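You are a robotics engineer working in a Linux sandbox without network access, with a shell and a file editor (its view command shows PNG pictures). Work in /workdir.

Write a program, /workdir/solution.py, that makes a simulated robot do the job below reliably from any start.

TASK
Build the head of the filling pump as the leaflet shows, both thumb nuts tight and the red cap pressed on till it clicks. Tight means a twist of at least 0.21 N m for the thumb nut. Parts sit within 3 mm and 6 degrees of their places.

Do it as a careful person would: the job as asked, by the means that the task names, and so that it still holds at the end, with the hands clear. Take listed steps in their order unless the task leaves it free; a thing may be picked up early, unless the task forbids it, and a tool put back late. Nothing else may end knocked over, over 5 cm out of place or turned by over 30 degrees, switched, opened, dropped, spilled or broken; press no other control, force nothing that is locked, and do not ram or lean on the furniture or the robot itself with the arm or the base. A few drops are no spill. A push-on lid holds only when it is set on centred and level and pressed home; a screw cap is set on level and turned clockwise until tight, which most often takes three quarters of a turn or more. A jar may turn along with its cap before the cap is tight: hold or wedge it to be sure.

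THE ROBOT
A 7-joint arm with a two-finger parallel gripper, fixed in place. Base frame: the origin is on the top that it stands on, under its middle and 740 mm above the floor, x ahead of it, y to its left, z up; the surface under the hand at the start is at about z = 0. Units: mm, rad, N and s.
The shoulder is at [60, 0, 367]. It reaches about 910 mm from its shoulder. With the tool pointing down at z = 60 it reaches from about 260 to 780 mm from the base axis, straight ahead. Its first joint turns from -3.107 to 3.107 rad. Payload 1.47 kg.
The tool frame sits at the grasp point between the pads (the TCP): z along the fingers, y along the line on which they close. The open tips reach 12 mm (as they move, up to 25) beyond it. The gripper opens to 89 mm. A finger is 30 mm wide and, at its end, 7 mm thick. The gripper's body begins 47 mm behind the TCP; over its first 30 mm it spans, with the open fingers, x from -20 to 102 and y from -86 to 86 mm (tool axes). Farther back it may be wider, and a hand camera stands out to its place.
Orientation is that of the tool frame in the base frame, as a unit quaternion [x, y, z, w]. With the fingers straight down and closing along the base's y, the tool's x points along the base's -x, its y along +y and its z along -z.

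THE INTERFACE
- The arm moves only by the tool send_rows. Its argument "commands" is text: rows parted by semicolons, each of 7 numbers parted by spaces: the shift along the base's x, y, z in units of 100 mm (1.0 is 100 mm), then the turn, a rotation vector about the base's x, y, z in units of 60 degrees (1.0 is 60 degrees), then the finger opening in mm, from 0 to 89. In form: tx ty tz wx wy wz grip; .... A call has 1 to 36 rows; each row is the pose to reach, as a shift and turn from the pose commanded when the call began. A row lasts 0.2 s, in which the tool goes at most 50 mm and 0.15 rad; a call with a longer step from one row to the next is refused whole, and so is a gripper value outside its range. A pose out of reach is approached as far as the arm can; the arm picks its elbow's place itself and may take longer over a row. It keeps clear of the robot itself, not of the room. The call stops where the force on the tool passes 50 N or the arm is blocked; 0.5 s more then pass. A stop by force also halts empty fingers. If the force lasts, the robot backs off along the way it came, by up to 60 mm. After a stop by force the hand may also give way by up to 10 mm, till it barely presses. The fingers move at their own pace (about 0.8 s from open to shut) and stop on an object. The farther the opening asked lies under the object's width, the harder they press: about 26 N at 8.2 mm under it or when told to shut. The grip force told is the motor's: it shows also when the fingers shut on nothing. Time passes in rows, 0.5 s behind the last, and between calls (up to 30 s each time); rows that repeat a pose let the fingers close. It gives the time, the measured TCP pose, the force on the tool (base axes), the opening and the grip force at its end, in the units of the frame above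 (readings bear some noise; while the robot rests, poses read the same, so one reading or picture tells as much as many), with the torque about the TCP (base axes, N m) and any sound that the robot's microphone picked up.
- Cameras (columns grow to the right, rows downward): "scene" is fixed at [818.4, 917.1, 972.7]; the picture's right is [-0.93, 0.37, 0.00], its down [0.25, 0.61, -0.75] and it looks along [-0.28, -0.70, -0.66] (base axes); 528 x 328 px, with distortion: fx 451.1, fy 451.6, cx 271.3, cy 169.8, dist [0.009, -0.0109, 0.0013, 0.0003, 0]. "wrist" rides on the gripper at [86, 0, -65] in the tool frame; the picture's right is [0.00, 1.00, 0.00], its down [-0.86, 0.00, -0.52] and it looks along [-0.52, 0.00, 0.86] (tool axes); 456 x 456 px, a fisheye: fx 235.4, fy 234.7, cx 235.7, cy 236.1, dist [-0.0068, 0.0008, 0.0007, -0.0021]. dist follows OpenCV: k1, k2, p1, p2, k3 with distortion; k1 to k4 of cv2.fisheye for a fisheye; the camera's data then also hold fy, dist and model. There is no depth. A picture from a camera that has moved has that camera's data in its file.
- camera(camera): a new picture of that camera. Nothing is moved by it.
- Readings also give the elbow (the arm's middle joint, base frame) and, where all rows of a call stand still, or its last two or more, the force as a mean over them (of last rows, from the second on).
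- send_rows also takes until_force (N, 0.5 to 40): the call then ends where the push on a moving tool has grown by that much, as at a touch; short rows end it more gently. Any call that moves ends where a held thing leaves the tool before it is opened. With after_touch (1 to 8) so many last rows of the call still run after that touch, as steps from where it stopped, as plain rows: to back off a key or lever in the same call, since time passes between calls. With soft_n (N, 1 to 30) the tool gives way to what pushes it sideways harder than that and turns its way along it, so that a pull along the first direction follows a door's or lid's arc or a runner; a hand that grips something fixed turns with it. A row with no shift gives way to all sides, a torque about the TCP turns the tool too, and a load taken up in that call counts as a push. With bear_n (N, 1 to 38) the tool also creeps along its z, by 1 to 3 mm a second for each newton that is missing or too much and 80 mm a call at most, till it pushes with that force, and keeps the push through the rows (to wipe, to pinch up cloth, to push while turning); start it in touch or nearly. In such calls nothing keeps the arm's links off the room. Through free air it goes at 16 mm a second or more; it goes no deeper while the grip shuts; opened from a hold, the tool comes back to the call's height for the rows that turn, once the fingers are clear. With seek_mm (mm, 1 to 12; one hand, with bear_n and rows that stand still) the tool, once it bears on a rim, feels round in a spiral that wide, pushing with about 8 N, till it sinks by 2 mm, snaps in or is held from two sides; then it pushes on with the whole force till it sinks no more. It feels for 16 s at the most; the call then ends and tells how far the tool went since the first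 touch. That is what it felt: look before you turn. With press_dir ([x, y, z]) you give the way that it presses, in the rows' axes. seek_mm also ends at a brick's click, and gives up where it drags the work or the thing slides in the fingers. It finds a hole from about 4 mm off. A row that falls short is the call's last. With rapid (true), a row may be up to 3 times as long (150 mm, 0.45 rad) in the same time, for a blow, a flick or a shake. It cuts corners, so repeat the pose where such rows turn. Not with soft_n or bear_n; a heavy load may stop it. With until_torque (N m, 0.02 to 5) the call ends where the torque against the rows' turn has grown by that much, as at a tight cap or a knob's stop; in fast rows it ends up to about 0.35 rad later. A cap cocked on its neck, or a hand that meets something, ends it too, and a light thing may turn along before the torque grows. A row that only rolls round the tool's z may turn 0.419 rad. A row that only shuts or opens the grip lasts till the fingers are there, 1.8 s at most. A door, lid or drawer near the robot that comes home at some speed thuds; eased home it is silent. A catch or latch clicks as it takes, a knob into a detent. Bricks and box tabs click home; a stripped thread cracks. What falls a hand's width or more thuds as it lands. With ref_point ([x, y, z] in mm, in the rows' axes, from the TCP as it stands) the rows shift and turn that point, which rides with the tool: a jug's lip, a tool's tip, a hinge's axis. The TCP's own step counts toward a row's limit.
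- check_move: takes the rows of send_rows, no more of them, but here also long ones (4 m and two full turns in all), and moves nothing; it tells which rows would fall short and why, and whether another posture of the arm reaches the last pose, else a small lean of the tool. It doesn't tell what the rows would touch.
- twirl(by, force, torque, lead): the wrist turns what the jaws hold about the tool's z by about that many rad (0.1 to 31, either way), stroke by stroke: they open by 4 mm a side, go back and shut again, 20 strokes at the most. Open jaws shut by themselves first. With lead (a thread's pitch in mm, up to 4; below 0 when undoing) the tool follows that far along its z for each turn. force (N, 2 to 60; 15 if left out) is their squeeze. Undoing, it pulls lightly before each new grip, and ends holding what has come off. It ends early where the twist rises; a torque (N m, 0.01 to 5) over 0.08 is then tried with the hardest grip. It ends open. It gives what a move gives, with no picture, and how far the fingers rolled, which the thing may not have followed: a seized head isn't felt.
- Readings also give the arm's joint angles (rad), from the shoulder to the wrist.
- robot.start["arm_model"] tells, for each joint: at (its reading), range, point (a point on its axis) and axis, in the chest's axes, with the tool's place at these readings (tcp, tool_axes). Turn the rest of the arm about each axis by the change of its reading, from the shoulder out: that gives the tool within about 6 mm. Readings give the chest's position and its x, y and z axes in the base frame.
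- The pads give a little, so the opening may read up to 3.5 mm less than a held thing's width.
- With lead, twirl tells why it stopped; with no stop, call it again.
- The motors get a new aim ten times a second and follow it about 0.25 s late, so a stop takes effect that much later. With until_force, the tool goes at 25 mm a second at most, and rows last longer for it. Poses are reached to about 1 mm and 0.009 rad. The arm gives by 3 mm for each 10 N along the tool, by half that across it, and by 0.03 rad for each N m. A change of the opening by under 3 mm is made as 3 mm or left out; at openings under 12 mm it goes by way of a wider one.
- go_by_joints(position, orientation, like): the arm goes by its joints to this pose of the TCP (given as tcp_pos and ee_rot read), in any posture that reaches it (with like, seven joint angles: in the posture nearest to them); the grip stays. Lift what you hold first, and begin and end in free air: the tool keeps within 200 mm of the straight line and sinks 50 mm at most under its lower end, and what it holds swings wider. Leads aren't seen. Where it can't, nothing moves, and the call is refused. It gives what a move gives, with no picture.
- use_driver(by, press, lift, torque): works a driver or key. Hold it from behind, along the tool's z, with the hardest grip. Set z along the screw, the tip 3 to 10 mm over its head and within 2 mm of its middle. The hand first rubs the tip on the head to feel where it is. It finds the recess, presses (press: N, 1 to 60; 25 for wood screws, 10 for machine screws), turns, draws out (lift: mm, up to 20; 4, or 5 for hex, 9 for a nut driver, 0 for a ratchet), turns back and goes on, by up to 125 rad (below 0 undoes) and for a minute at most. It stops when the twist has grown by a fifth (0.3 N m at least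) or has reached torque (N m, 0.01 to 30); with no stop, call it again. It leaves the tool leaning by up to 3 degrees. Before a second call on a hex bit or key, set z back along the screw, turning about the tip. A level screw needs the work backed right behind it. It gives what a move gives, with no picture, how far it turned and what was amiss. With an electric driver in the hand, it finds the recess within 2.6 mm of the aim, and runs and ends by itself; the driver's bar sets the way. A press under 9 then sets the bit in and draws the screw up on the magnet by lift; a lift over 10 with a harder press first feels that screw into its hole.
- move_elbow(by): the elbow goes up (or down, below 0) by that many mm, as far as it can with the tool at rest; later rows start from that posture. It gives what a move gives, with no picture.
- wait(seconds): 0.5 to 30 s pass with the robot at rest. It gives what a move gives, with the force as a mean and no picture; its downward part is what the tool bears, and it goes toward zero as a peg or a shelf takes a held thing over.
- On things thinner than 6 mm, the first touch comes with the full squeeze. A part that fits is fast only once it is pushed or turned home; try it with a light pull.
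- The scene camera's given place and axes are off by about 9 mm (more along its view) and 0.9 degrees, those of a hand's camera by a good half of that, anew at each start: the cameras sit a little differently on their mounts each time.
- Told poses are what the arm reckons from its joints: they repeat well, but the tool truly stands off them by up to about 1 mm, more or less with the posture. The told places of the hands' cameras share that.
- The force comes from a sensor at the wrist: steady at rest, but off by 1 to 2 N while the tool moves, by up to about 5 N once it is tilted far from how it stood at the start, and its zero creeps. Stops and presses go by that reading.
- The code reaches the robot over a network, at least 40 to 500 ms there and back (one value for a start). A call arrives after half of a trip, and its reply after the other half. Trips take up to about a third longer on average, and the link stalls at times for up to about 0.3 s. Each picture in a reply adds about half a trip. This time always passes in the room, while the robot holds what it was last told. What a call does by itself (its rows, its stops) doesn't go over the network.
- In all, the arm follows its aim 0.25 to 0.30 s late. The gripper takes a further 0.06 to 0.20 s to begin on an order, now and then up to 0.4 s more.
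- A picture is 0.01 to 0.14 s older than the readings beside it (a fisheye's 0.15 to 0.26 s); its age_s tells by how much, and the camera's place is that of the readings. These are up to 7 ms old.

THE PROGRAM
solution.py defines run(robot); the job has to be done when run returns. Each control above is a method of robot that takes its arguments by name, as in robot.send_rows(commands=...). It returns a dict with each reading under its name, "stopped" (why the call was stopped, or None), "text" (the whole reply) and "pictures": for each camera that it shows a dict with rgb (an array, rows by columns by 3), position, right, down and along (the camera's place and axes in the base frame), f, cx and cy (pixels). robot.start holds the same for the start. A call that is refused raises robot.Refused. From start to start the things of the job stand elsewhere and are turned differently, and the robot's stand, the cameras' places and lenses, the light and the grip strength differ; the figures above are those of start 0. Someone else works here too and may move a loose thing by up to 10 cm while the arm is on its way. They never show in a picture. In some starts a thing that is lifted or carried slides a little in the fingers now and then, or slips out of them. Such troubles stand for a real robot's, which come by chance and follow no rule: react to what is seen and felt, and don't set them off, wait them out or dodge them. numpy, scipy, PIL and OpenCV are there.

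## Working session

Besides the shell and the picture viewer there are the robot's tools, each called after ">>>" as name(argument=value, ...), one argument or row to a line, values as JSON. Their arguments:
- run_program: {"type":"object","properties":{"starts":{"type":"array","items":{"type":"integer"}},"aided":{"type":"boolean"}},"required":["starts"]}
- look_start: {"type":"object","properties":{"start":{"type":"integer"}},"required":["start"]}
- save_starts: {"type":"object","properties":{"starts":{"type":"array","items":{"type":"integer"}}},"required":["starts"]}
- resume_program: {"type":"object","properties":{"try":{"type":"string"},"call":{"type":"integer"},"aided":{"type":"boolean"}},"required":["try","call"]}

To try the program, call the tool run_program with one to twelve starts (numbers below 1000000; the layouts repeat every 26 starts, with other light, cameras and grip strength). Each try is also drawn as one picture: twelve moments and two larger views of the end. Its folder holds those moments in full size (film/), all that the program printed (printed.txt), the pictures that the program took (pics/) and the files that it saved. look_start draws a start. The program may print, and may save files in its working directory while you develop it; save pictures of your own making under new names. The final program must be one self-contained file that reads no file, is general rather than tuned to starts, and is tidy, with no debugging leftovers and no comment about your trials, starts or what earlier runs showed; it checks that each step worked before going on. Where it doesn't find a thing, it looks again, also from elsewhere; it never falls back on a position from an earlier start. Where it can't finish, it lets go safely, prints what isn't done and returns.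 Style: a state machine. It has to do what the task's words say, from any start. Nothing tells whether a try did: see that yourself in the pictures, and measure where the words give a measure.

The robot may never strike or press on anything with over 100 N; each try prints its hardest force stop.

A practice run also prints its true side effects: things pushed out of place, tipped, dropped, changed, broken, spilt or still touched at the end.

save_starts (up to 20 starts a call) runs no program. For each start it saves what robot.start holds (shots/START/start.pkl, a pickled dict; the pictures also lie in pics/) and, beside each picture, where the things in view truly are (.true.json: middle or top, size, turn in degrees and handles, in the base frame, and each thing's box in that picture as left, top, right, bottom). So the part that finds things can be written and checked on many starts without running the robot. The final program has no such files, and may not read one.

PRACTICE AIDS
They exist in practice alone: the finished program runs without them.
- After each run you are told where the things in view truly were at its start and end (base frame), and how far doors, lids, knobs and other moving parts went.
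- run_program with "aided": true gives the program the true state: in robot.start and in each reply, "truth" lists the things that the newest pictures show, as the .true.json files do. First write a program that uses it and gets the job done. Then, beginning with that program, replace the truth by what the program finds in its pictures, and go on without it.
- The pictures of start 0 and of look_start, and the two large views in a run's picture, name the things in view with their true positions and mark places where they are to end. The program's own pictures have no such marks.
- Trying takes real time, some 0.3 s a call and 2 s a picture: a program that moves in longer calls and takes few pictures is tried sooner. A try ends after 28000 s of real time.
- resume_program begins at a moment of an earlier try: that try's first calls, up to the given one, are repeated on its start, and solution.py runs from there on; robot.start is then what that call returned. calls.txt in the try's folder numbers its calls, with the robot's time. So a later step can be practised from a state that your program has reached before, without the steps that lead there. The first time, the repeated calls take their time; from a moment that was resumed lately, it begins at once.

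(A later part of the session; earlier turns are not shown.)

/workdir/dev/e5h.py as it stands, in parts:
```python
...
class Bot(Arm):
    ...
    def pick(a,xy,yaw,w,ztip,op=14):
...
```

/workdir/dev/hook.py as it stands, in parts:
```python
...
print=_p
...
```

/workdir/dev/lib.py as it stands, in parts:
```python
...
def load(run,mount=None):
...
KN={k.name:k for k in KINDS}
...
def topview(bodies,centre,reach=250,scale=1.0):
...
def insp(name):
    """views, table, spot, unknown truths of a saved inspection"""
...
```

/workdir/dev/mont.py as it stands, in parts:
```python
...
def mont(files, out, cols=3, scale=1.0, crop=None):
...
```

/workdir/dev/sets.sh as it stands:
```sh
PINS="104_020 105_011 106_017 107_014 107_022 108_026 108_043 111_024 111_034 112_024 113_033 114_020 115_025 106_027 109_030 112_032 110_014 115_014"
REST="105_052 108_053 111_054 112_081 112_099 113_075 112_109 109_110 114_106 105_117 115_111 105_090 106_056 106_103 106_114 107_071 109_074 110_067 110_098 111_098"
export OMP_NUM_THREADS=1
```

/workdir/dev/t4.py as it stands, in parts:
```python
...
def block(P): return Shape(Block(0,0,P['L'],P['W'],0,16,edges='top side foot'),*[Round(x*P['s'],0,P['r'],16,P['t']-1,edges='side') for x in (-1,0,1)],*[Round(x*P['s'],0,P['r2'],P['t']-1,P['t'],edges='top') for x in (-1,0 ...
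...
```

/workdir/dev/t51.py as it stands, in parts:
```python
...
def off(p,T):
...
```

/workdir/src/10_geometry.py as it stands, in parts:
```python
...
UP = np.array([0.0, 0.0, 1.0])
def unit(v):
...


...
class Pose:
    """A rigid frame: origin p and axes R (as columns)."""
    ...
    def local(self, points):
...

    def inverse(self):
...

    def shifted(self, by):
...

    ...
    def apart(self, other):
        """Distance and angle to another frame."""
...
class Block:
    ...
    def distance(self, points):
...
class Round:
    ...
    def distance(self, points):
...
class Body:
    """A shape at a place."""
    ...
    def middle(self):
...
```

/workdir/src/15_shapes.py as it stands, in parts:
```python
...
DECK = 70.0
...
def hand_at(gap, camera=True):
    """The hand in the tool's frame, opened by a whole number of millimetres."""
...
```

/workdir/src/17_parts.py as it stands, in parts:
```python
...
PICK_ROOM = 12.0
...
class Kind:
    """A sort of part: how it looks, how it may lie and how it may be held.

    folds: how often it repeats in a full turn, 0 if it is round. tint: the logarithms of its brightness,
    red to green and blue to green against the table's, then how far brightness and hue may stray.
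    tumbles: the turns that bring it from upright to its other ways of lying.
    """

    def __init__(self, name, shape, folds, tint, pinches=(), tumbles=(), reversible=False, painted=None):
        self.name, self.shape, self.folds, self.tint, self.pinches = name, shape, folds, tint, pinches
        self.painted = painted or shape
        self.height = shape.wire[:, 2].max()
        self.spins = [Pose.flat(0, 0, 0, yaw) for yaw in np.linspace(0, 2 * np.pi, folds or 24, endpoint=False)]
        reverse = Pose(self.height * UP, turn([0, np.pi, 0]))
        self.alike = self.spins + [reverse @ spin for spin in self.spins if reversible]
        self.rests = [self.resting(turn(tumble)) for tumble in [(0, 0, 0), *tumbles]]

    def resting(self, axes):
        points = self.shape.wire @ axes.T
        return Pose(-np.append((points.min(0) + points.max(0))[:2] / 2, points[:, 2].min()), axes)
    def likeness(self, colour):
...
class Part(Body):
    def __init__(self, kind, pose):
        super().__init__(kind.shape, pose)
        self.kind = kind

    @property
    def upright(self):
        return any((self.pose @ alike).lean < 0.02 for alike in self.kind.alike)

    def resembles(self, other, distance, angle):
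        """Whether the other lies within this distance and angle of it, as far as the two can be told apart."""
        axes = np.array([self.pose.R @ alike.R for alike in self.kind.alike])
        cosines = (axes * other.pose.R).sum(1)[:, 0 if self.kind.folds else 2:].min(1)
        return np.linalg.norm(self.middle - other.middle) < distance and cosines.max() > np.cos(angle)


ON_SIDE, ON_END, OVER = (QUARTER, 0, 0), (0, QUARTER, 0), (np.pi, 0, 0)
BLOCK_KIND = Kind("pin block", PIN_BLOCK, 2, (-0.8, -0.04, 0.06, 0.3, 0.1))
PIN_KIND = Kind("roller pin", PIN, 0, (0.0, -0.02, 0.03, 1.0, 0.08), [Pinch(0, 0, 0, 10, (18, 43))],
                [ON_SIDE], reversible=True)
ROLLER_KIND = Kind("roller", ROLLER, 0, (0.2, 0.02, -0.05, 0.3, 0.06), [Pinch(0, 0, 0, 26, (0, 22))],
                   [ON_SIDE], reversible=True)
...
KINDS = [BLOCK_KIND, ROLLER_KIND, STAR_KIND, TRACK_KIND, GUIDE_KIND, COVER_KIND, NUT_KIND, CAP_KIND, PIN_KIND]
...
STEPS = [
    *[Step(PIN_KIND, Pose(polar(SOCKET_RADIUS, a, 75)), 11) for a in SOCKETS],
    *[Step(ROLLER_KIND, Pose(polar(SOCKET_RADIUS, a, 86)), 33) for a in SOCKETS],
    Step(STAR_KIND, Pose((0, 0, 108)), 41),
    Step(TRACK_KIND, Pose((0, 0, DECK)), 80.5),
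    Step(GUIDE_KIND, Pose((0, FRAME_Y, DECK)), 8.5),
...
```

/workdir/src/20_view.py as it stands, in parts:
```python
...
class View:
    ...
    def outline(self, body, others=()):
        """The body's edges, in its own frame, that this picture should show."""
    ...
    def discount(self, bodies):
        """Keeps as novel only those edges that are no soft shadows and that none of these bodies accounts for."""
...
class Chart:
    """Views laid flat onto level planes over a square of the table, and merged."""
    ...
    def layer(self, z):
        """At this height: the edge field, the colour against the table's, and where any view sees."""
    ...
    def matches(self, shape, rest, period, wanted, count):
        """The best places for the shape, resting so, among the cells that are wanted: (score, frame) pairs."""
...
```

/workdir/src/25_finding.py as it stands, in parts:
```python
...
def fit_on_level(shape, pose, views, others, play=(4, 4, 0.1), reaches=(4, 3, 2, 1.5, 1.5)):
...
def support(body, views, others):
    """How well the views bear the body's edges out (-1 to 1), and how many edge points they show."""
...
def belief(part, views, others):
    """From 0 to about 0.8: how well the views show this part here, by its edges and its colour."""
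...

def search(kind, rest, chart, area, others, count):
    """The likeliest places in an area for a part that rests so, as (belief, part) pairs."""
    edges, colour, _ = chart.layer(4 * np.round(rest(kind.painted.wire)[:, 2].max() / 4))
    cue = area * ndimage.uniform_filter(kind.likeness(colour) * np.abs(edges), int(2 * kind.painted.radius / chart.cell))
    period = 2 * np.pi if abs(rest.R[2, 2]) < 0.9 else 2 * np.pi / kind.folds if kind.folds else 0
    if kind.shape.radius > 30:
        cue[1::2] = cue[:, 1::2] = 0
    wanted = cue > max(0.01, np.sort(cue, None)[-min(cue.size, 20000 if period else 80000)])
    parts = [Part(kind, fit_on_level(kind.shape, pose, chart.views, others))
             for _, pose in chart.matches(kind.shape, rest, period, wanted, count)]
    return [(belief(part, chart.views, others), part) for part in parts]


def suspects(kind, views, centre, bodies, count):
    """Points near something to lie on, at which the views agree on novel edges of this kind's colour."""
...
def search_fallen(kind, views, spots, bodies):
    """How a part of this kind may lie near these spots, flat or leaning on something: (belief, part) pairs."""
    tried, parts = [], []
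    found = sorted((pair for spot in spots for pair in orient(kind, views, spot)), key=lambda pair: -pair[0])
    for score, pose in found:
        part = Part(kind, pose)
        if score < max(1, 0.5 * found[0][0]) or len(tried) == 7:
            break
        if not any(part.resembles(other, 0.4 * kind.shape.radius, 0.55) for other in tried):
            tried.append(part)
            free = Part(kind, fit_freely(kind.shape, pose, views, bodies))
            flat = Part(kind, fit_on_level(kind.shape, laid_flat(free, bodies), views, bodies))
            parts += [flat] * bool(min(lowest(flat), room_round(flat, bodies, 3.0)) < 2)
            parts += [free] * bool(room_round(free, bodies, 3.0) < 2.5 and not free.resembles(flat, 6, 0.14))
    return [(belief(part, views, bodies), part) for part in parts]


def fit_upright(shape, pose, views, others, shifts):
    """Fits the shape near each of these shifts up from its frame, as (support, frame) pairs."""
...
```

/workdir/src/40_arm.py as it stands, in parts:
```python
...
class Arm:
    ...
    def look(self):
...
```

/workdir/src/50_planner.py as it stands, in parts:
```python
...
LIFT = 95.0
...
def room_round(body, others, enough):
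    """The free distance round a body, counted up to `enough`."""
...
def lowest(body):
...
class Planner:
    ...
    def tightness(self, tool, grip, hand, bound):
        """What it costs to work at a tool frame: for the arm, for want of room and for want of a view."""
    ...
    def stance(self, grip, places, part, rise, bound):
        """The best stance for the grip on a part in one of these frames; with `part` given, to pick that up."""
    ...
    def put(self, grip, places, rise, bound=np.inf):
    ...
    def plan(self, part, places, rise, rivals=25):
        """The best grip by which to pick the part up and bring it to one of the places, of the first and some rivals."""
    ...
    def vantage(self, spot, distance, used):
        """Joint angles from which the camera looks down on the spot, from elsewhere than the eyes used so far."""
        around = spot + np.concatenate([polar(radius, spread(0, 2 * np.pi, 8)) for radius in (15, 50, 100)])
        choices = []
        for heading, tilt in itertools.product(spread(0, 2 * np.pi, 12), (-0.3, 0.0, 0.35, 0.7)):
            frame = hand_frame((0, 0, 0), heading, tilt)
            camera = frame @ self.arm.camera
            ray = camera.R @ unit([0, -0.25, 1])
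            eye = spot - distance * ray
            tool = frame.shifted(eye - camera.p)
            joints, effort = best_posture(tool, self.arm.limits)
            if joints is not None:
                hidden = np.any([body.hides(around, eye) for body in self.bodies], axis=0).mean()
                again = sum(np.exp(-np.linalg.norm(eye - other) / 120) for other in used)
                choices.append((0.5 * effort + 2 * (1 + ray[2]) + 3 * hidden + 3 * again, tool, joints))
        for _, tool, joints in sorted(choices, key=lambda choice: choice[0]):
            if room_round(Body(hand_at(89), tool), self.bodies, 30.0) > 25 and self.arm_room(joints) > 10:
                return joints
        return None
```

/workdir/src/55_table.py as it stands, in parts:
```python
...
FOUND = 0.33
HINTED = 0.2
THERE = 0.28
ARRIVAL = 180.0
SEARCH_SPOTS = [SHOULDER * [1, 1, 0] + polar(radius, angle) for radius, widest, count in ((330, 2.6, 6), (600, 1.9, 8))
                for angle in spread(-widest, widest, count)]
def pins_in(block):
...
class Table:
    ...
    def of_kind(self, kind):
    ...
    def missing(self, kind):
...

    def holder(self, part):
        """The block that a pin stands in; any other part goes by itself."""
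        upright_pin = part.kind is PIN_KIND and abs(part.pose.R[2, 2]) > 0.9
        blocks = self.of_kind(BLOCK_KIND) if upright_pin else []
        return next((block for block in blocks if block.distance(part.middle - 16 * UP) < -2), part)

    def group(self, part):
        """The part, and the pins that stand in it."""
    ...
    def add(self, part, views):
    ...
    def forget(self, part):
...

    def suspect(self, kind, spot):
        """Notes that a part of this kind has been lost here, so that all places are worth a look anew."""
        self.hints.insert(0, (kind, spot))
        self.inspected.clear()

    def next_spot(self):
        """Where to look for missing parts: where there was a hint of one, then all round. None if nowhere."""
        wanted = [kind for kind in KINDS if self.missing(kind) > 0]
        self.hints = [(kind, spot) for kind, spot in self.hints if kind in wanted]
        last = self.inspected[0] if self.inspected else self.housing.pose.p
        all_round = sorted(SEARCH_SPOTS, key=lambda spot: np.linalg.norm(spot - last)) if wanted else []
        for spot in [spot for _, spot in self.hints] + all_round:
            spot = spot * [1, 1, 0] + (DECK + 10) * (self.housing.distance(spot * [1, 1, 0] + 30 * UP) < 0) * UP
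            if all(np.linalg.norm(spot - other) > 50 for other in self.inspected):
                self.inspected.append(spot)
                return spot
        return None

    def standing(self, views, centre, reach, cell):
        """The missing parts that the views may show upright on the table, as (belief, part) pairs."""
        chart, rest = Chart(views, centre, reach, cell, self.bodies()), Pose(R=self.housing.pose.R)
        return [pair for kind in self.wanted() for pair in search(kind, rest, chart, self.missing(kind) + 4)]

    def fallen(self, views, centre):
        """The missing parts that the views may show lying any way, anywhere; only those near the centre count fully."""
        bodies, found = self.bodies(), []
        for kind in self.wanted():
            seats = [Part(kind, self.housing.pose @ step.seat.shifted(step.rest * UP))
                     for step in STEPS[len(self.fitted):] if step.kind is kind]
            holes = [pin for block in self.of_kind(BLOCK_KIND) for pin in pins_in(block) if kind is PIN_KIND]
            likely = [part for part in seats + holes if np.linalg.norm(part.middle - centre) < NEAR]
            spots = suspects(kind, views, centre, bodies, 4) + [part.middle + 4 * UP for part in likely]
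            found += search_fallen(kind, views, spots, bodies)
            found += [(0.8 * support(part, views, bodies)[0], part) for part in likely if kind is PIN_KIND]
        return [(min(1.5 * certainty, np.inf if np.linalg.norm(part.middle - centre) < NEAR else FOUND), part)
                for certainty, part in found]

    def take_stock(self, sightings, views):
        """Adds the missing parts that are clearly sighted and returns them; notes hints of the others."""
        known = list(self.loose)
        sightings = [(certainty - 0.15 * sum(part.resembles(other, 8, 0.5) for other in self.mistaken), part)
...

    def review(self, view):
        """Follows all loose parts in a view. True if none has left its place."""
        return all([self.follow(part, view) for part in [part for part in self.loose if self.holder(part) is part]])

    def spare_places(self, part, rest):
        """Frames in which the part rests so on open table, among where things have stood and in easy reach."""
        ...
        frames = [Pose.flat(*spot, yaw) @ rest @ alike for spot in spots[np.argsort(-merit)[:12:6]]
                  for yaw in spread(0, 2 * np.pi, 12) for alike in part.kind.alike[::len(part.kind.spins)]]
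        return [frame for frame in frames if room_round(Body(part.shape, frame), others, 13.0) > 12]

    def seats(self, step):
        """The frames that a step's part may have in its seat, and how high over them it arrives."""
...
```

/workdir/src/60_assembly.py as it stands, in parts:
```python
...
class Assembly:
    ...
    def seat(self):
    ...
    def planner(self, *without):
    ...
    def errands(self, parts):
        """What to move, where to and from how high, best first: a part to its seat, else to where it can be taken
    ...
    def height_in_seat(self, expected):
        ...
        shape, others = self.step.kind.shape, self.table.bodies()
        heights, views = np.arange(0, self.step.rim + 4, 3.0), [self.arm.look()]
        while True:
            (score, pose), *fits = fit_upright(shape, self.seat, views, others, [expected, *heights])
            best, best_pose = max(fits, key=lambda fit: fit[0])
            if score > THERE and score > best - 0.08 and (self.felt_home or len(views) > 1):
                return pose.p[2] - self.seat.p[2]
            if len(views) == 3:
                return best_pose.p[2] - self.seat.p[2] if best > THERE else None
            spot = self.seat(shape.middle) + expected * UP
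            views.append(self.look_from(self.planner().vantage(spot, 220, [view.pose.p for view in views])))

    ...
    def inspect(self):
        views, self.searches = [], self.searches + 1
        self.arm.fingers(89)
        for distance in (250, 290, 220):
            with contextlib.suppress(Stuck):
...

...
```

```bash
cd /workdir && python - <<'EOF'
p='src/25_finding.py'; s=open(p).read()
s=s.replace('''def search(kind, rest, chart, area, others, count):
    """The likeliest places in an area for a part that rests so, as (belief, part) pairs."""
    edges, colour, _ = chart.layer(4 * np.round(rest(kind.painted.wire)[:, 2].max() / 4))
    cue = area * ndimage.uniform_filter(kind.likeness(colour) * np.abs(edges), int(2 * kind.painted.radius / chart.cell))
    period = 2 * np.pi if abs(rest.R[2, 2]) < 0.9 else 2 * np.pi / kind.folds if kind.folds else 0
''','''def weigh(parts, views, others):
    """(belief, part) pairs for rivals of one kind; one that accounts for fewer edges than another counts for less."""
    counts = [sum(len(part.shape.edges(part.pose.local(view.pose.p))) for view in views) for part in parts]
    return [(belief(part, views, others) * np.sqrt(count / max(counts)), part) for count, part in zip(counts, parts)]


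def search_upright(kind, rest, chart, count):
    """The likeliest parts of this kind that stand upright on the table."""
    edges, colour, _ = chart.layer(4 * np.round(kind.painted.wire[:, 2].max() / 4))
    cue = ndimage.uniform_filter(kind.likeness(colour) * np.abs(edges), int(2 * kind.painted.radius / chart.cell))
    period = 2 * np.pi / kind.folds if kind.folds else 0
''')
s=s.replace('''    parts = [Part(kind, fit_on_level(kind.shape, pose, chart.views, others))
             for _, pose in chart.matches(kind.shape, rest, period, wanted, count)]
    return [(belief(part, chart.views, others), part) for part in parts]
''','''    return [Part(kind, fit_on_level(kind.shape, pose, chart.views, chart.bodies))
            for _, pose in chart.matches(kind.shape, rest, period, wanted, count)]
''')
s=s.replace('''    """How a part of this kind may lie near these spots, flat or leaning on something: (belief, part) pairs."""''','''    """The likeliest ways for a part of this kind to lie near these spots, flat or leaning on something."""''')
s=s.replace('''    return [(belief(part, views, bodies), part) for part in parts]


def fit_upright''','''    return parts


def fit_upright''')
open(p,'w').write(s)

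p='src/55_table.py'; s=open(p).read()
a=s.index('    def suspect('); b=s.index('    def review(')
s=s[:a]+'''    def suspect(self, kind, spot):
        """Notes that a part of this kind has been lost over this spot, so that all places are worth a look anew."""
        plumb = np.linspace(spot, spot * [1, 1, 0], 60)
        room = np.min([plumb[:, 2], *(body.distance(plumb) for body in self.bodies())], axis=0)
        self.hints.append((1.0, kind, plumb[np.argmax(room < 12)]))
        self.inspected.clear()

    def next_spot(self):
        """Where to look for missing parts: where there was a hint of one, then all round. None if nowhere."""
        self.hints = sorted((hint for hint in self.hints if hint[1] in self.wanted()), key=lambda hint: -hint[0])
        last = self.inspected[0] if self.inspected else self.housing.pose.p
        all_round = sorted(SEARCH_SPOTS, key=lambda spot: np.linalg.norm(spot - last)) if self.wanted() else []
        for spot in [spot for _, _, spot in self.hints] + all_round:
            spot = spot + DECK * (self.housing.distance(spot + 5 * UP) < 0) * UP
            if all(np.linalg.norm(spot - other) > NEAR for other in self.inspected):
                self.inspected.append(spot)
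                return spot
        return None

    def sight_upright(self, views):
        """The missing parts that views of the whole table may show, as (certainty, part) pairs."""
        chart, rest = Chart(views, (250, 0), 800, 2.0, self.bodies()), Pose(R=self.housing.pose.R)
        return [(belief(part, views, chart.bodies), part)
                for kind in self.wanted() for part in search_upright(kind, rest, chart, self.missing(kind) + 4)]

    def sight_around(self, views, spot):
        """The missing parts that near views of a spot may show, lying any way, as (certainty, part) pairs."""
        bodies, found = self.bodies(), []
        for view in views:
            view.discount(bodies)
        chart, rest = Chart(views, spot, 200, 1.5, bodies), Pose(R=self.housing.pose.R)
        for kind in self.wanted():
            seated = [Part(kind, self.housing.pose @ step.seat.shifted(step.rest * UP))
                      for step in STEPS[len(self.fitted):] if step.kind is kind is STEPS[len(self.fitted)].kind]
            seated += [pin for block in self.of_kind(BLOCK_KIND) for pin in pins_in(block) if kind is PIN_KIND]
            seated = [part for part in seated if np.linalg.norm(part.middle - spot) < NEAR]
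            spots = suspects(kind, views, spot, bodies, 4) + [part.middle + 4 * UP for part in seated]
            parts = seated + search_upright(kind, rest, chart, 2) + search_fallen(kind, views, spots, bodies)
            found += [(1.5 * certainty, part) for certainty, part in weigh(parts, views, bodies)]
            found += [(1.6 * support(part, views, bodies)[0], part) for part in seated if kind is PIN_KIND]
        return found

    def take_stock(self, sightings, views, spot=None):
        """Adds the parts that are clearly sighted, near the spot if given, and returns them; others become hints."""
        known, hinted = list(self.loose), []
        sightings = [(certainty - 0.2 * sum(part.resembles(other, 8, 0.2) for other in self.mistaken), part)
                     for certainty, part in sightings]
        for certainty, part in sorted(sightings, key=lambda pair: -pair[0]):
            others = self.bodies(self.holder(part)) + hinted
            if certainty > HINTED and self.missing(part.kind) > 0 and room_round(part, others, 1.0) > -2.5:
                if certainty > FOUND and (spot is None or np.linalg.norm(part.middle - spot) < NEAR + 5):
                    self.add(part, views)
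                else:
                    hinted.append(part)
                    self.hints.append((certainty, part.kind, part.middle))
        return [part for part in self.loose if part not in known]

    def follow(self, part, view):
        """Fits a loose part to a near view anew. False if the view shows that it is not there."""
        part = self.holder(part)
        others = self.bodies(part)
        whole = len(part.shape.edges(part.pose.local(view.pose.p)))
        if np.linalg.norm(view.pose.p - part.middle) > 380 or len(view.outline(part, others)) < 0.4 * whole:
            return True
        there = Part(part.kind, fit_on_level(part.shape, part.pose, [view], others, reaches=(6, 4, 3, 2, 1.5, 1.5)))
        if support(there, [view], others)[0] < part.kind.plainness:
            self.forget(part)
            return False
        change = there.pose @ part.pose.inverse() if part.kind.folds else Pose(there.middle - part.middle)
        for moved in self.group(part):
            moved.pose = change @ moved.pose
        return True

'''+s[b:]
s=s.replace('''    def holder(self, part):
        """The block that a pin stands in; any other part goes by itself."""
        upright_pin = part.kind is PIN_KIND and abs(part.pose.R[2, 2]) > 0.9
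        blocks = self.of_kind(BLOCK_KIND) if upright_pin else []
        return next((block for block in blocks if block.distance(part.middle - 16 * UP) < -2), part)
''','''    def wanted(self):
        return [kind for kind in KINDS if self.missing(kind) > 0]

    def holder(self, part):
        """The block that a pin stands in; any other part goes by itself."""
        blocks = self.of_kind(BLOCK_KIND) if part.kind is PIN_KIND else []
        return next((block for block in blocks if block.distance(part.pose([0 * UP, 44 * UP])).min() < -2), part)
''')
s=s.replace('THERE = 0.28\n','NEAR = 45.0\n')
open(p,'w').write(s)
EOF
grep -n "THERE\|mistaken\|take_stock\|\.upright" src/*.py
```

```text
src/55_table.py:22:        self.hints, self.inspected, self.mistaken = [], [], []
src/55_table.py:106:    def take_stock(self, sightings, views, spot=None):
src/55_table.py:109:        sightings = [(certainty - 0.2 * sum(part.resembles(other, 8, 0.2) for other in self.mistaken), part)
src/60_assembly.py:187:            if score > THERE and score > best - 0.08 and (self.felt_home or len(views) > 1):
src/60_assembly.py:190:                return best_pose.p[2] - self.seat.p[2] if best > THERE else None
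src/60_assembly.py:233:        self.urgent += filter(self.hemmed_in, table.take_stock(self.views, (250, 0), 800, 2.0))
src/60_assembly.py:253:        table.mistaken.append(parts[0].middle)
src/60_assembly.py:266:            self.urgent += filter(self.hemmed_in, self.table.take_stock(views, self.spot, 220, 1.5, fallen=True))
src/60_assembly.py:296:            self.table.mistaken.append(part.middle)
```

```bash
cd /workdir && python - <<'EOF'
p='src/60_assembly.py'; s=open(p).read()
s=s.replace('''        heights, views = np.arange(0, self.step.rim + 4, 3.0), [self.arm.look()]
        while True:
            (score, pose), *fits = fit_upright(shape, self.seat, views, others, [expected, *heights])
            best, best_pose = max(fits, key=lambda fit: fit[0])
            if score > THERE and score > best - 0.08 and (self.felt_home or len(views) > 1):
                return pose.p[2] - self.seat.p[2]
            if len(views) == 3:
                return best_pose.p[2] - self.seat.p[2] if best > THERE else None
''','''        heights, views = np.arange(0, self.step.rim + 4, 3.0), [self.arm.look()]
        while True:
            (score, pose), *fits = fit_upright(shape, self.seat, views, others, [expected, *heights])
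            best, best_pose = max(fits, key=lambda fit: fit[0])
            needed = self.step.kind.least_support * (0.6 if self.felt_home and len(views) == 3 else 1)
            if score > needed and score > best - 0.08 and (self.felt_home or len(views) > 1):
                return pose.p[2] - self.seat.p[2]
            if len(views) == 3:
                return best_pose.p[2] - self.seat.p[2] if best > self.step.kind.least_support else None
''')
s=s.replace("table.take_stock(self.views, (250, 0), 800, 2.0))","table.take_stock(table.sight_upright(self.views), self.views))")
s=s.replace("table.mistaken.append(parts[0].middle)","table.mistaken.append(parts[0])")
s=s.replace("self.table.mistaken.append(part.middle)","self.table.mistaken.append(part)")
s=s.replace("for distance in (250, 290, 220):","for distance in (270, 220, 180, 170):")
s=s.replace("""            self.urgent += filter(self.hemmed_in, self.table.take_stock(views, self.spot, 220, 1.5, fallen=True))""",
"""            sightings = self.table.sight_around(views, self.spot)
            self.urgent += filter(self.hemmed_in, self.table.take_stock(sightings, views, self.spot))""")
open(p,'w').write(s)
p='src/17_parts.py'; s=open(p).read()
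s=s.replace('''    tumbles: the turns that bring it from upright to its other ways of lying.
    """

    def __init__(self, name, shape, folds, tint, pinches=(), tumbles=(), reversible=False, painted=None):
        self.name, self.shape, self.folds, self.tint, self.pinches = name, shape, folds, tint, pinches
        self.painted = painted or shape
''','''    tumbles: the turns that bring it from upright to its other ways of lying. least_support: how well
    pictures must bear out its edges for it to be there.
    """

    def __init__(self, name, shape, folds, tint, pinches=(), tumbles=(), reversible=False, painted=None,
                 least_support=0.28):
        self.name, self.shape, self.folds, self.tint, self.pinches = name, shape, folds, tint, pinches
        self.painted, self.least_support = painted or shape, least_support
''')
s=s.replace("[ON_SIDE], reversible=True)\nROLLER_KIND","[ON_SIDE], reversible=True, least_support=0.17)\nROLLER_KIND")
s=s.replace('''    @property
    def upright(self):
        return any((self.pose @ alike).lean < 0.02 for alike in self.kind.alike)

''','')
s=s.replace('''        """Whether the other lies within this distance and angle of it, as far as the two can be told apart."""
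''','''        """Whether the other lies within this distance and angle of it, turned alike or so that it looks alike."""
''')
open(p,'w').write(s)
p='src/50_planner.py'; s=open(p).read()
s=s.replace("choices.append((0.5 * effort + 2 * (1 + ray[2]) + 3 * hidden + 3 * again, tool, joints))","slant = abs(np.arccos(-ray[2]) - (0.65 if used else 0.3))\n                choices.append((0.5 * effort + 1.5 * slant + 3 * hidden + 3 * again, tool, joints))")
s=s.replace('looks down on the spot, from elsewhere than the eyes used so far."""','looks down on the spot, aslant from elsewhere if eyes were used before."""')
open(p,'w').write(s)
EOF
cat > dev/t58.py <<'EOF'
# whole finder on saved inspections; saves the table state with the found part for planner tests
exec(open('dev/t51.py').read().split("if __name__")[0])
for n in sys.argv[1:]:
    V,a,spot,T=insp(n); t=a.table; t0=time.time()
    near=[np.array(x['centre'],float) for x in T if np.linalg.norm((x['centre']-spot)[:2])<220]
    if near: spot=min(near,key=lambda c:np.linalg.norm(c-spot))+(5,5,0)
    S=t.sight_around(V,spot); new=t.take_stock(S,V,spot); best={id(p):max(c for c,q in S if q is p) for _,p in S}
    print(n,'%.0fs'%(time.time()-t0),*['ADD %s %.2f d%.0f/%.0f'%(p.kind.name[-5:],best.get(id(p),0),*off(p,T)) for p in new],'|',*['%s %.2f %s'%(k.name[-5:],c,s.round()) for c,k,s in t.hints[:3]],flush=True)
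    pickle.dump([(p.kind.name,p.pose.p,p.pose.R) for p in new],open(f'dev/hyp/{n}.add','wb'))
EOF
. dev/sets.sh; (timeout 560 python dev/t58.py $PINS > /tmp/a.txt 2>&1 &) ; timeout 560 python dev/t58.py $REST 110_070 109_080 105_126 115_114 105_096 107_074 > /tmp/b.txt 2>&1; cat /tmp/a.txt /tmp/b.txt
```

```text
104_020 12s | r pin 0.26 [414.  16. 101.]
105_011 4s ADD r pin 0.39 d1/4 |
106_017 3s ADD r pin 0.65 d1/0 |
107_014 3s ADD r pin 0.67 d4/0 |
107_022 3s ADD r pin 0.54 d1/0 |
108_026 3s | r pin 0.30 [635.  38.   5.]
108_043 6s ADD r pin 0.59 d0/0 |
111_024 12s ADD r pin 0.53 d2/0 |
111_034 5s ADD r pin 0.52 d2/0 |
112_024 5s ADD r pin 0.48 d1/0 |
113_033 7s ADD r pin 0.34 d3/3 |
114_020 6s ADD r pin 0.43 d1/0 |
115_025 8s ADD r pin 0.48 d1/1 |
106_027 7s ADD r pin 0.45 d0/0 |
109_030 4s ADD r pin 0.43 d1/0 |
112_032 4s ADD r pin 0.63 d1/0 |
110_014 5s ADD r pin 0.36 d1/0 |
115_014 5s | r pin 0.33 [693.  12.  27.] r pin 0.30 [695.  12.  26.] r pin 0.23 [693.  12.  31.]
105_052 3s ADD oller 0.69 d1/0 |
108_053 2s | oller 0.29 [492.  82.  83.]
111_054 6s ADD oller 0.47 d2/1 |
112_081 2s ADD oller 0.40 d2/0 |
112_099 2s ADD oller 0.46 d3/0 |
113_075 2s ADD oller 0.41 d1/0 |
112_109 3s | oller 0.29 [453. -67.  99.]
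109_110 6s ADD b nut 0.38 d1/0 |
114_106 9s ADD b nut 0.51 d6/0 |
105_117 7s ADD b nut 0.70 d1/0 |
115_111 7s ADD b nut 0.45 d3/0 |
105_090 8s ADD guide 0.60 d1/0 |
106_056 9s | b nut 0.64 [ 361. -212.    8.] b nut 0.62 [ 361. -212.    8.] b nut 0.62 [ 361. -212.    8.]
106_103 4s ADD d cap 0.52 d1/0 |
106_114 4s ADD d cap 0.47 d2/58 |
107_071 7s |
109_074 4s ADD  star 0.76 d1/0 |
110_067 8s ADD guide 0.33 d1/0 |
110_098 4s ADD d cap 0.76 d1/0 |
111_098 4s ADD oller 1.02 d0/0 |
110_070 12s ADD guide 0.44 d1/0 |
109_080 4s ADD  star 0.90 d0/0 |
105_126 4s ADD b nut 0.80 d1/0 |
115_114 4s ADD b nut 0.84 d1/0 |
105_096 9s ADD guide 0.72 d1/0 |
107_074 9s |
```

```bash
cd /workdir && python - <<'EOF'
p='src/55_table.py'; s=open(p).read()
s=s.replace('''            if certainty > HINTED and self.missing(part.kind) > 0 and room_round(part, others, 1.0) > -2.5:
''','''            twins = any(np.linalg.norm(part.middle - other.middle) < 8 for other in self.loose + hinted)
            if certainty > HINTED and self.missing(part.kind) > 0 and not twins and room_round(part, others, 1.0) > -2.5:
''')
open(p,'w').write(s)
EOF
cat > dev/t59.py <<'EOF'
# planner on found parts
exec(open('dev/lib.py').read())
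def case(n):
    V,a,spot,T=insp(n); t=a.table
    new=[Part(KN[k],Pose(p,R)) for k,p,R in pickle.load(open(f'dev/hyp/{n}.add','rb'))]
    for p in new: t.add(p,V)
    return a,t,new
if __name__=='__main__':
  for n in sys.argv[1:]:
    a,t,new=case(n)
    for p in new:
        if p.kind is not a.step.kind: print(n,'other kind'); continue
        t0=time.time(); res='NO WAY'
        for i,(part,places,rise) in enumerate(a.errands([p])):
            pl=places and a.planner(part).plan(part,places,rise)
            if pl:
                res='errand %d %s cost %.1f tilt %.0f w%.0f'%(i,part.kind.name if part is not p else '',pl.cost,np.degrees(np.pi-pl.pick.tool.lean),pl.grip.width); break
        print(n,p.kind.name,t.housing.pose.local(p.middle).round(),'l%.0f'%np.degrees(p.pose.lean),res,'%.0fs'%(time.time()-t0),flush=True)
EOF
. dev/sets.sh; (timeout 560 python dev/t59.py $PINS > /tmp/a.txt 2>&1 &) ; timeout 560 python dev/t59.py $REST 110_070 109_080 105_126 115_114 105_096 > /tmp/b.txt 2>&1; cat /tmp/a.txt /tmp/b.txt
```

```text
105_011 roller pin [-242.  -52.   27.] l0 errand 0  cost 0.9 tilt 0 w10 2s
106_017 roller pin [-35.  48.  75.] l90 errand 0  cost 5.1 tilt 10 w10 11s
107_014 roller pin [-268.  -17.    5.] l90 errand 0  cost 4.9 tilt 10 w10 3s
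107_022 roller pin [-53.  14.  75.] l90 NO WAY 26s
108_043 roller pin [-23.  13.  97.] l0 errand 0  cost 0.7 tilt 0 w10 1s
111_024 roller pin [-37.  53.  75.] l90 errand 0  cost 4.9 tilt 10 w10 11s
105_052 roller [-375.  152.   13.] l90 errand 0  cost 3.5 tilt 30 w26 2s
111_054 roller [  1. -29. 125.] l21 errand 0  cost 1.4 tilt 11 w26 4s
112_081 roller [-444. -103.   13.] l90 errand 0  cost 3.2 tilt 30 w26 1s
112_099 roller [ -25. -329.   13.] l90 errand 0  cost 3.5 tilt 30 w26 1s
113_075 roller [129. 100.  13.] l90 errand 0  cost 3.5 tilt 30 w26 1s
109_110 thumb nut [-66.  -3. 153.] l29 errand 0  cost 1.8 tilt 20 w28 3s
114_106 thumb nut [ 48. -16. 148.] l90 errand 0  cost 4.3 tilt 20 w28 2s
105_117 thumb nut [185. -24.   8.] l180 NO WAY 3s
115_111 thumb nut [  94. -188.    8.] l180 NO WAY 1s
105_090 tube guide [ -94. -157.    9.] l90 errand 2  cost 1.6 tilt 10 w70 2s
106_103 red cap [-41.   4. 145.] l90 NO WAY 15s
106_114 red cap [ -5.  14. 152.] l26 errand 0  cost 2.0 tilt 26 w22 9s
109_074 rotor star [ 65. -58.  79.] l180 errand 3 curved track cost 1.3 tilt 10 w16 3s
110_067 tube guide [ -47. -148.   21.] l180 NO WAY 0s
110_098 red cap [457. 185.  11.] l90 errand 0  cost 5.0 tilt 20 w22 2s
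111_098 roller [-291. -172.   11.] l0 errand 0  cost 0.9 tilt 0 w26 1s
110_070 tube guide [ -47. -149.   21.] l180 NO WAY 0s
109_080 rotor star [ 64. -57.  79.] l180 NO WAY 0s
105_126 thumb nut [185. -24.   8.] l180 NO WAY 3s
115_114 thumb nut [  96. -188.    8.] l180 NO WAY 1s
105_096 tube guide [-329.   42.    9.] l90 errand 1  cost 4.3 tilt 30 w70 2s
```

```bash
cd /workdir && cat /tmp/a.txt | tail -9; cat > dev/t60.py <<'EOF'
exec(open('dev/t59.py').read().split("if __name__")[0])
n=sys.argv[1]; a,t,new=case(n); p=new[0]; kind=p.kind; P=a.planner(p)
starts=[p.pose@x for x in kind.alike]
print(len(kind.grips),'grips')
rows=collections.defaultdict(list)
places={i:t.spare_places(p,r) for i,r in enumerate(kind.rests[:2])}
print({i:len(x) for i,x in places.items()})
for g in kind.grips:
    tilt=min(np.pi-(s@g.tool).lean for s in starts)
    if tilt>1.4: continue
    hand=hand_at(round(g.width+PICK_ROOM))
    best=min(starts,key=lambda s:P.tightness(s@g.tool,g,hand,10)); tc=P.tightness(best@g.tool,g,hand,10)
    head=max(lowest(Body(hand_at(round(g.width)),s@g.tool)) for s in starts)
    if tc<10:
        pick=P.stance(g,starts,p,LIFT,10)
        puts=[P.put(g,places[i],LIFT) for i in places]
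        print('w',g.width,'pitch %.0f'%np.degrees(np.pi-g.tool.lean),'gc %.1f'%g.cost,'tight %.1f'%tc,'head %.1f'%head,'pick',pick and '%.1f'%pick.cost,'put',[x and round(float(x.cost),1) for x in puts])
EOF
OMP_NUM_THREADS=1 timeout 500 python dev/t60.py 115_114 | head -60
```

```text
105_011 roller pin [-242.  -52.   27.] l0 errand 0  cost 0.9 tilt 0 w10 2s
106_017 roller pin [-35.  48.  75.] l90 errand 0  cost 5.1 tilt 10 w10 11s
107_014 roller pin [-268.  -17.    5.] l90 errand 0  cost 4.9 tilt 10 w10 3s
107_022 roller pin [-53.  14.  75.] l90 NO WAY 26s
108_043 roller pin [-23.  13.  97.] l0 errand 0  cost 0.7 tilt 0 w10 1s
111_024 roller pin [-37.  53.  75.] l90 errand 0  cost 4.9 tilt 10 w10 11s
221 grips
{0: 24, 1: 24}
w 28.5 pitch 180 gc 1.3 tight 0.9 head 2.0 pick 1.5 put [None, None]
w 28.5 pitch 180 gc 1.3 tight 0.9 head 2.0 pick 1.5 put [None, None]
w 28.5 pitch 180 gc 1.5 tight 0.9 head 2.0 pick 1.3 put [None, None]
w 28.5 pitch 180 gc 1.5 tight 0.9 head 2.0 pick 1.4 put [None, None]
w 28.5 pitch 180 gc 1.5 tight 0.9 head 2.0 pick 1.3 put [None, None]
w 28.5 pitch 180 gc 1.5 tight 0.9 head 2.0 pick 1.4 put [None, None]
w 28.5 pitch 180 gc 1.6 tight 0.9 head 2.0 pick 1.3 put [None, None]
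w 28.5 pitch 180 gc 1.6 tight 0.9 head 2.0 pick 1.5 put [None, None]
w 28.5 pitch 180 gc 1.6 tight 0.9 head 2.0 pick 1.3 put [None, None]
w 28.5 pitch 180 gc 1.6 tight 0.9 head 2.0 pick 1.5 put [None, None]
w 28.5 pitch 180 gc 1.7 tight 0.9 head 2.0 pick 1.2 put [None, None]
w 28.5 pitch 180 gc 1.7 tight 0.9 head 2.0 pick 1.5 put [None, None]
w 28.5 pitch 180 gc 1.7 tight 0.9 head 2.0 pick 1.2 put [None, None]
w 28.5 pitch 180 gc 1.7 tight 0.9 head 2.0 pick 1.5 put [None, None]
w 28.5 pitch 170 gc 1.8 tight 0.9 head 1.9 pick 0.9 put [None, None]
w 28.5 pitch 170 gc 1.8 tight 1.0 head 1.9 pick 1.2 put [None, None]
w 28.5 pitch 170 gc 1.8 tight 0.9 head 1.9 pick 0.9 put [None, None]
w 28.5 pitch 170 gc 1.8 tight 1.0 head 1.9 pick 1.1 put [None, None]
w 28.5 pitch 170 gc 1.8 tight 0.9 head 1.9 pick 0.9 put [None, None]
w 28.5 pitch 170 gc 1.8 tight 1.0 head 1.9 pick 1.3 put [None, None]
w 28.5 pitch 160 gc 2.0 tight 1.0 head 1.8 pick 1.0 put [None, None]
w 28.5 pitch 160 gc 2.0 tight 1.2 head 1.8 pick 1.4 put [None, None]
w 28.5 pitch 180 gc 2.0 tight 0.1 head 4.5 pick 0.6 put [None, None]
w 28.5 pitch 180 gc 2.0 tight 0.1 head 4.5 pick 0.6 put [None, None]
w 28.5 pitch 170 gc 2.0 tight 0.9 head 1.9 pick 0.9 put [None, None]
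w 28.5 pitch 170 gc 2.0 tight 1.0 head 1.9 pick 1.2 put [None, None]
w 28.5 pitch 160 gc 2.1 tight 1.0 head 1.8 pick 1.0 put [None, None]
w 28.5 pitch 160 gc 2.1 tight 1.2 head 1.8 pick 1.4 put [None, None]
w 28.5 pitch 150 gc 2.1 tight 1.2 head 1.7 pick 1.2 put [None, None]
w 28.5 pitch 150 gc 2.1 tight 1.4 head 1.7 pick 1.5 put [None, None]
w 28.5 pitch 180 gc 2.2 tight 0.1 head 4.5 pick 0.5 put [None, None]
w 28.5 pitch 180 gc 2.2 tight 0.1 head 4.5 pick 0.7 put [None, None]
w 28.5 pitch 180 gc 2.2 tight 0.1 head 4.5 pick 0.5 put [None, None]
w 28.5 pitch 180 gc 2.2 tight 0.1 head 4.5 pick 0.7 put [None, None]
w 28.5 pitch 180 gc 2.3 tight 0.0 head 4.5 pick 0.4 put [None, None]
w 28.5 pitch 180 gc 2.3 tight 0.1 head 4.5 pick 0.7 put [None, None]
w 28.5 pitch 180 gc 2.3 tight 0.0 head 4.5 pick 0.4 put [None, None]
w 28.5 pitch 180 gc 2.3 tight 0.1 head 4.5 pick 0.7 put [None, None]
w 28.5 pitch 180 gc 2.3 tight 0.0 head 4.5 pick 0.4 put [None, None]
w 28.5 pitch 180 gc 2.3 tight 0.1 head 4.5 pick 0.6 put [None, None]
w 28.5 pitch 180 gc 2.3 tight 0.0 head 4.5 pick 0.4 put [None, None]
w 28.5 pitch 180 gc 2.3 tight 0.1 head 4.5 pick 0.6 put [None, None]
w 28.5 pitch 140 gc 2.5 tight 1.5 head 1.6 pick 1.5 put [None, None]
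w 28.5 pitch 140 gc 2.5 tight 1.7 head 1.6 pick 1.7 put [None, None]
w 28.5 pitch 170 gc 2.6 tight 0.0 head 4.4 pick 0.1 put [None, None]
w 28.5 pitch 170 gc 2.6 tight 0.2 head 4.4 pick 0.3 put [None, None]
```

```bash
cd /workdir && python - <<'EOF'
p='src/55_table.py'; s=open(p).read()
s=s.replace("for alike in part.kind.alike[::len(part.kind.spins)]]","for alike in part.kind.alike[::1 if part.kind.folds else 12]]")
open(p,'w').write(s)
EOF
cat > dev/t61.py <<'EOF'
exec(open('dev/t59.py').read().split("if __name__")[0])
ims=[]
for n in sys.argv[1:]:
    a,t,new=case(n); p=new[0]
    H=t.housing.pose
    bs=[Body(b.shape,H.inverse()@b.pose) for b in [t.housing,*t.fitted,p]]
    im=topview(bs,(0,0),125,1.6)
    r=H.local((60,0,0)); d=unit(r[:2])*110; cv2.circle(im,(int((-d[1]+125)*1.6),int((-d[0]+125)*1.6)),6,(0,160,0),-1)
    w=bs[-1].pose(p.shape.wire)
    for q in w: cv2.circle(im,(int((-q[1]+125)*1.6),int((-q[0]+125)*1.6)),1,(0,0,0),-1)
    cv2.putText(im,n+' r%.0f'%np.linalg.norm(p.middle[:2]-(60,0)),(5,15),0,0.5,(0,0,0)); ims.append(im)
mont(ims,'v/a.png',4) if False else cv2.imwrite('v/a.png',np.vstack([np.hstack(ims[:3]),np.hstack(ims[3:6])]))
EOF
OMP_NUM_THREADS=1 timeout 500 python dev/t61.py 107_022 111_034 112_024 114_020 115_025 106_103
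```

```text
(no output)
```

View /workdir/v/a.png

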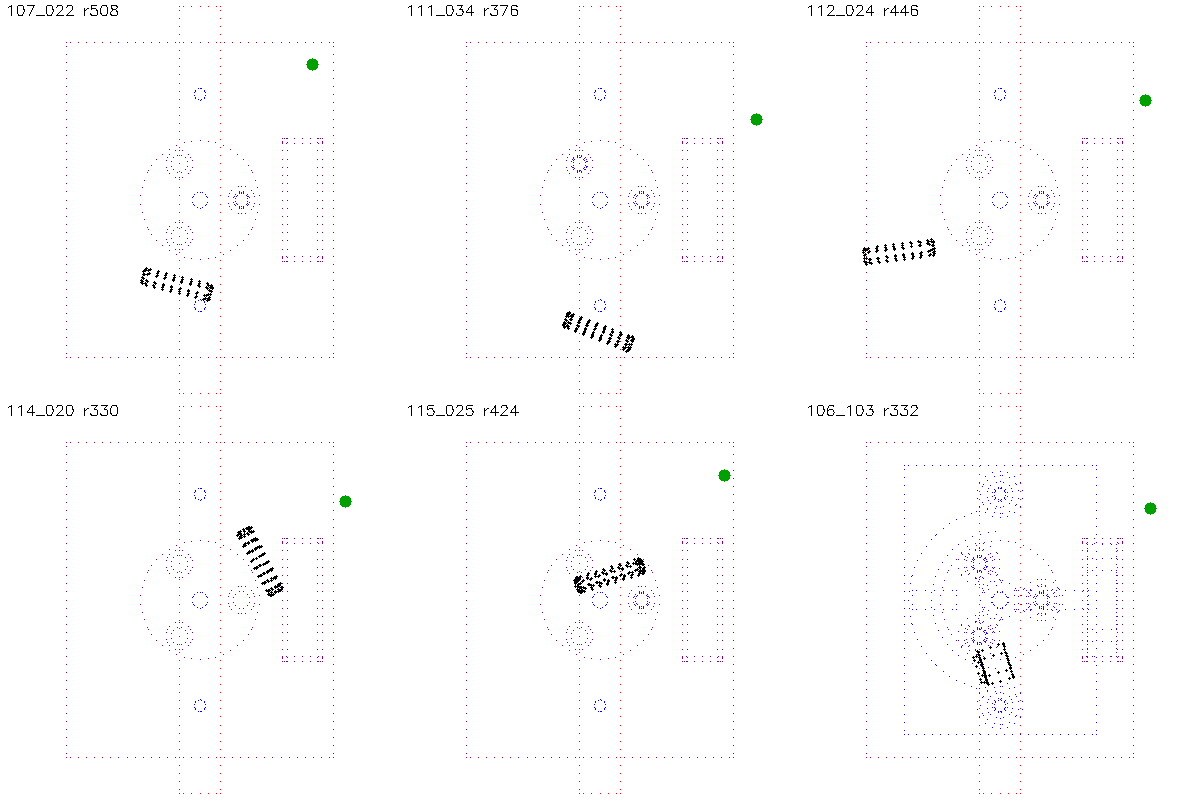

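```bash
cd /workdir && cat > dev/t62.py <<'EOF'
exec(open('dev/t59.py').read().split("if __name__")[0])
import cProfile,pstats,signal
a,t,new=case(sys.argv[1]); p=new[0]; print(len(p.kind.grips))
def h(*x): raise KeyboardInterrupt
signal.signal(signal.SIGALRM,h); signal.alarm(40)
pr=cProfile.Profile(); pr.enable()
try: print(a.planner(p).plan(p,*t.seats(a.step)))
except KeyboardInterrupt: pass
pr.disable(); pstats.Stats(pr).sort_stats('cumtime').print_stats(14)
EOF
OMP_NUM_THREADS=1 timeout 500 python dev/t62.py 111_034 | cut -c1-130
```

```text
408
None
         3077750 function calls (3037938 primitive calls) in 7.652 seconds

   Ordered by: cumulative time
   List reduced from 142 to 14 due to restriction <14>

   ncalls  tottime  percall  cumtime  percall filename:lineno(function)
        1    0.014    0.014    7.651    7.651 solution:1147(plan)
      356    0.010    0.000    7.636    0.021 solution:1127(stance)
40168/356    0.030    0.000    7.537    0.021 {built-in method builtins.sorted}
    17444    0.013    0.000    7.524    0.000 solution:1131(<genexpr>)
    17088    0.050    0.000    7.511    0.000 solution:1115(tightness)
     5892    0.016    0.000    5.292    0.001 solution:1042(room_round)
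    23608    0.135    0.000    5.276    0.000 solution:245(clearance)
    28982    3.630    0.000    4.010    0.000 solution:199(nearest)
    17088    0.202    0.000    2.078    0.000 solution:1080(effort)
     1520    0.011    0.000    1.544    0.001 solution:921(best_posture)
     1520    0.359    0.000    1.484    0.001 solution:889(postures)
   122614    0.765    0.000    0.790    0.000 solution:50(__call__)
     7600    0.166    0.000    0.712    0.000 solution:874(about)
```

```bash
cd /workdir && for f in runs/013_*/trace.txt runs/016_*/trace.txt runs/017_*/trace.txt; do awk -v F=$f '/== /{prev=cur; cur=$0} /DROP/{d=NR} /slipped/{ if (!d || NR-d>12) print F, "|", substr(prev,10,60), "|", substr(cur,10,60), "|", substr($0,19,50); d=0}' $f; done | sed 's/runs.//; s/.trace.txt//' | cut -c1-190
```

```text
013_start56 | == carry 6 tcp [736 142 130] | == lose 6 tcp [651 91 194] | the rotor star slipped out
016_start79 | == carry 6 tcp [832 78 78] | == lose 6 tcp [832 78 78] | the rotor star slipped out
016_start79 | == carry 9 tcp [294 -378 127] | == lose 9 tcp [335 -317 186] | the cover slipped out
016_start80 | == insert 1 tcp [350 -100 225] | == lose 1 tcp [350 -100 159] | the roller pin slipped out over its seat
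016_start81 | == set_down 6 tcp [201 512 129] | == lose 6 tcp [202 513 33] | the rotor star slipped out
016_start97 | == carry 3 tcp [300 -32 124] | == lose 3 tcp [309 -27 129] | the roller slipped out
016_start97 | == carry 7 tcp [559 -178 160] | == lose 7 tcp [552 -65 242] | the curved track slipped out
017_start104 | == insert 0 tcp [409 14 224] | == lose 0 tcp [410 15 159] | the roller pin slipped out over its seat
017_start104 | == carry 8 tcp [546 345 130] | == lose 8 tcp [546 345 130] | the tube guide slipped out
017_start105 | == set_down 8 tcp [643 93 123] | == lose 8 tcp [643 93 41] | the tube guide slipped out
017_start109 | == carry 3 tcp [426 112 124] | == lose 3 tcp [430 89 135] | the roller slipped out
017_start110 | == carry 0 tcp [337 271 146] | == lose 0 tcp [337 271 146] | the roller pin slipped out
017_start113 | == carry 5 tcp [456 -189 128] | == lose 5 tcp [456 -189 128] | the roller slipped out
```

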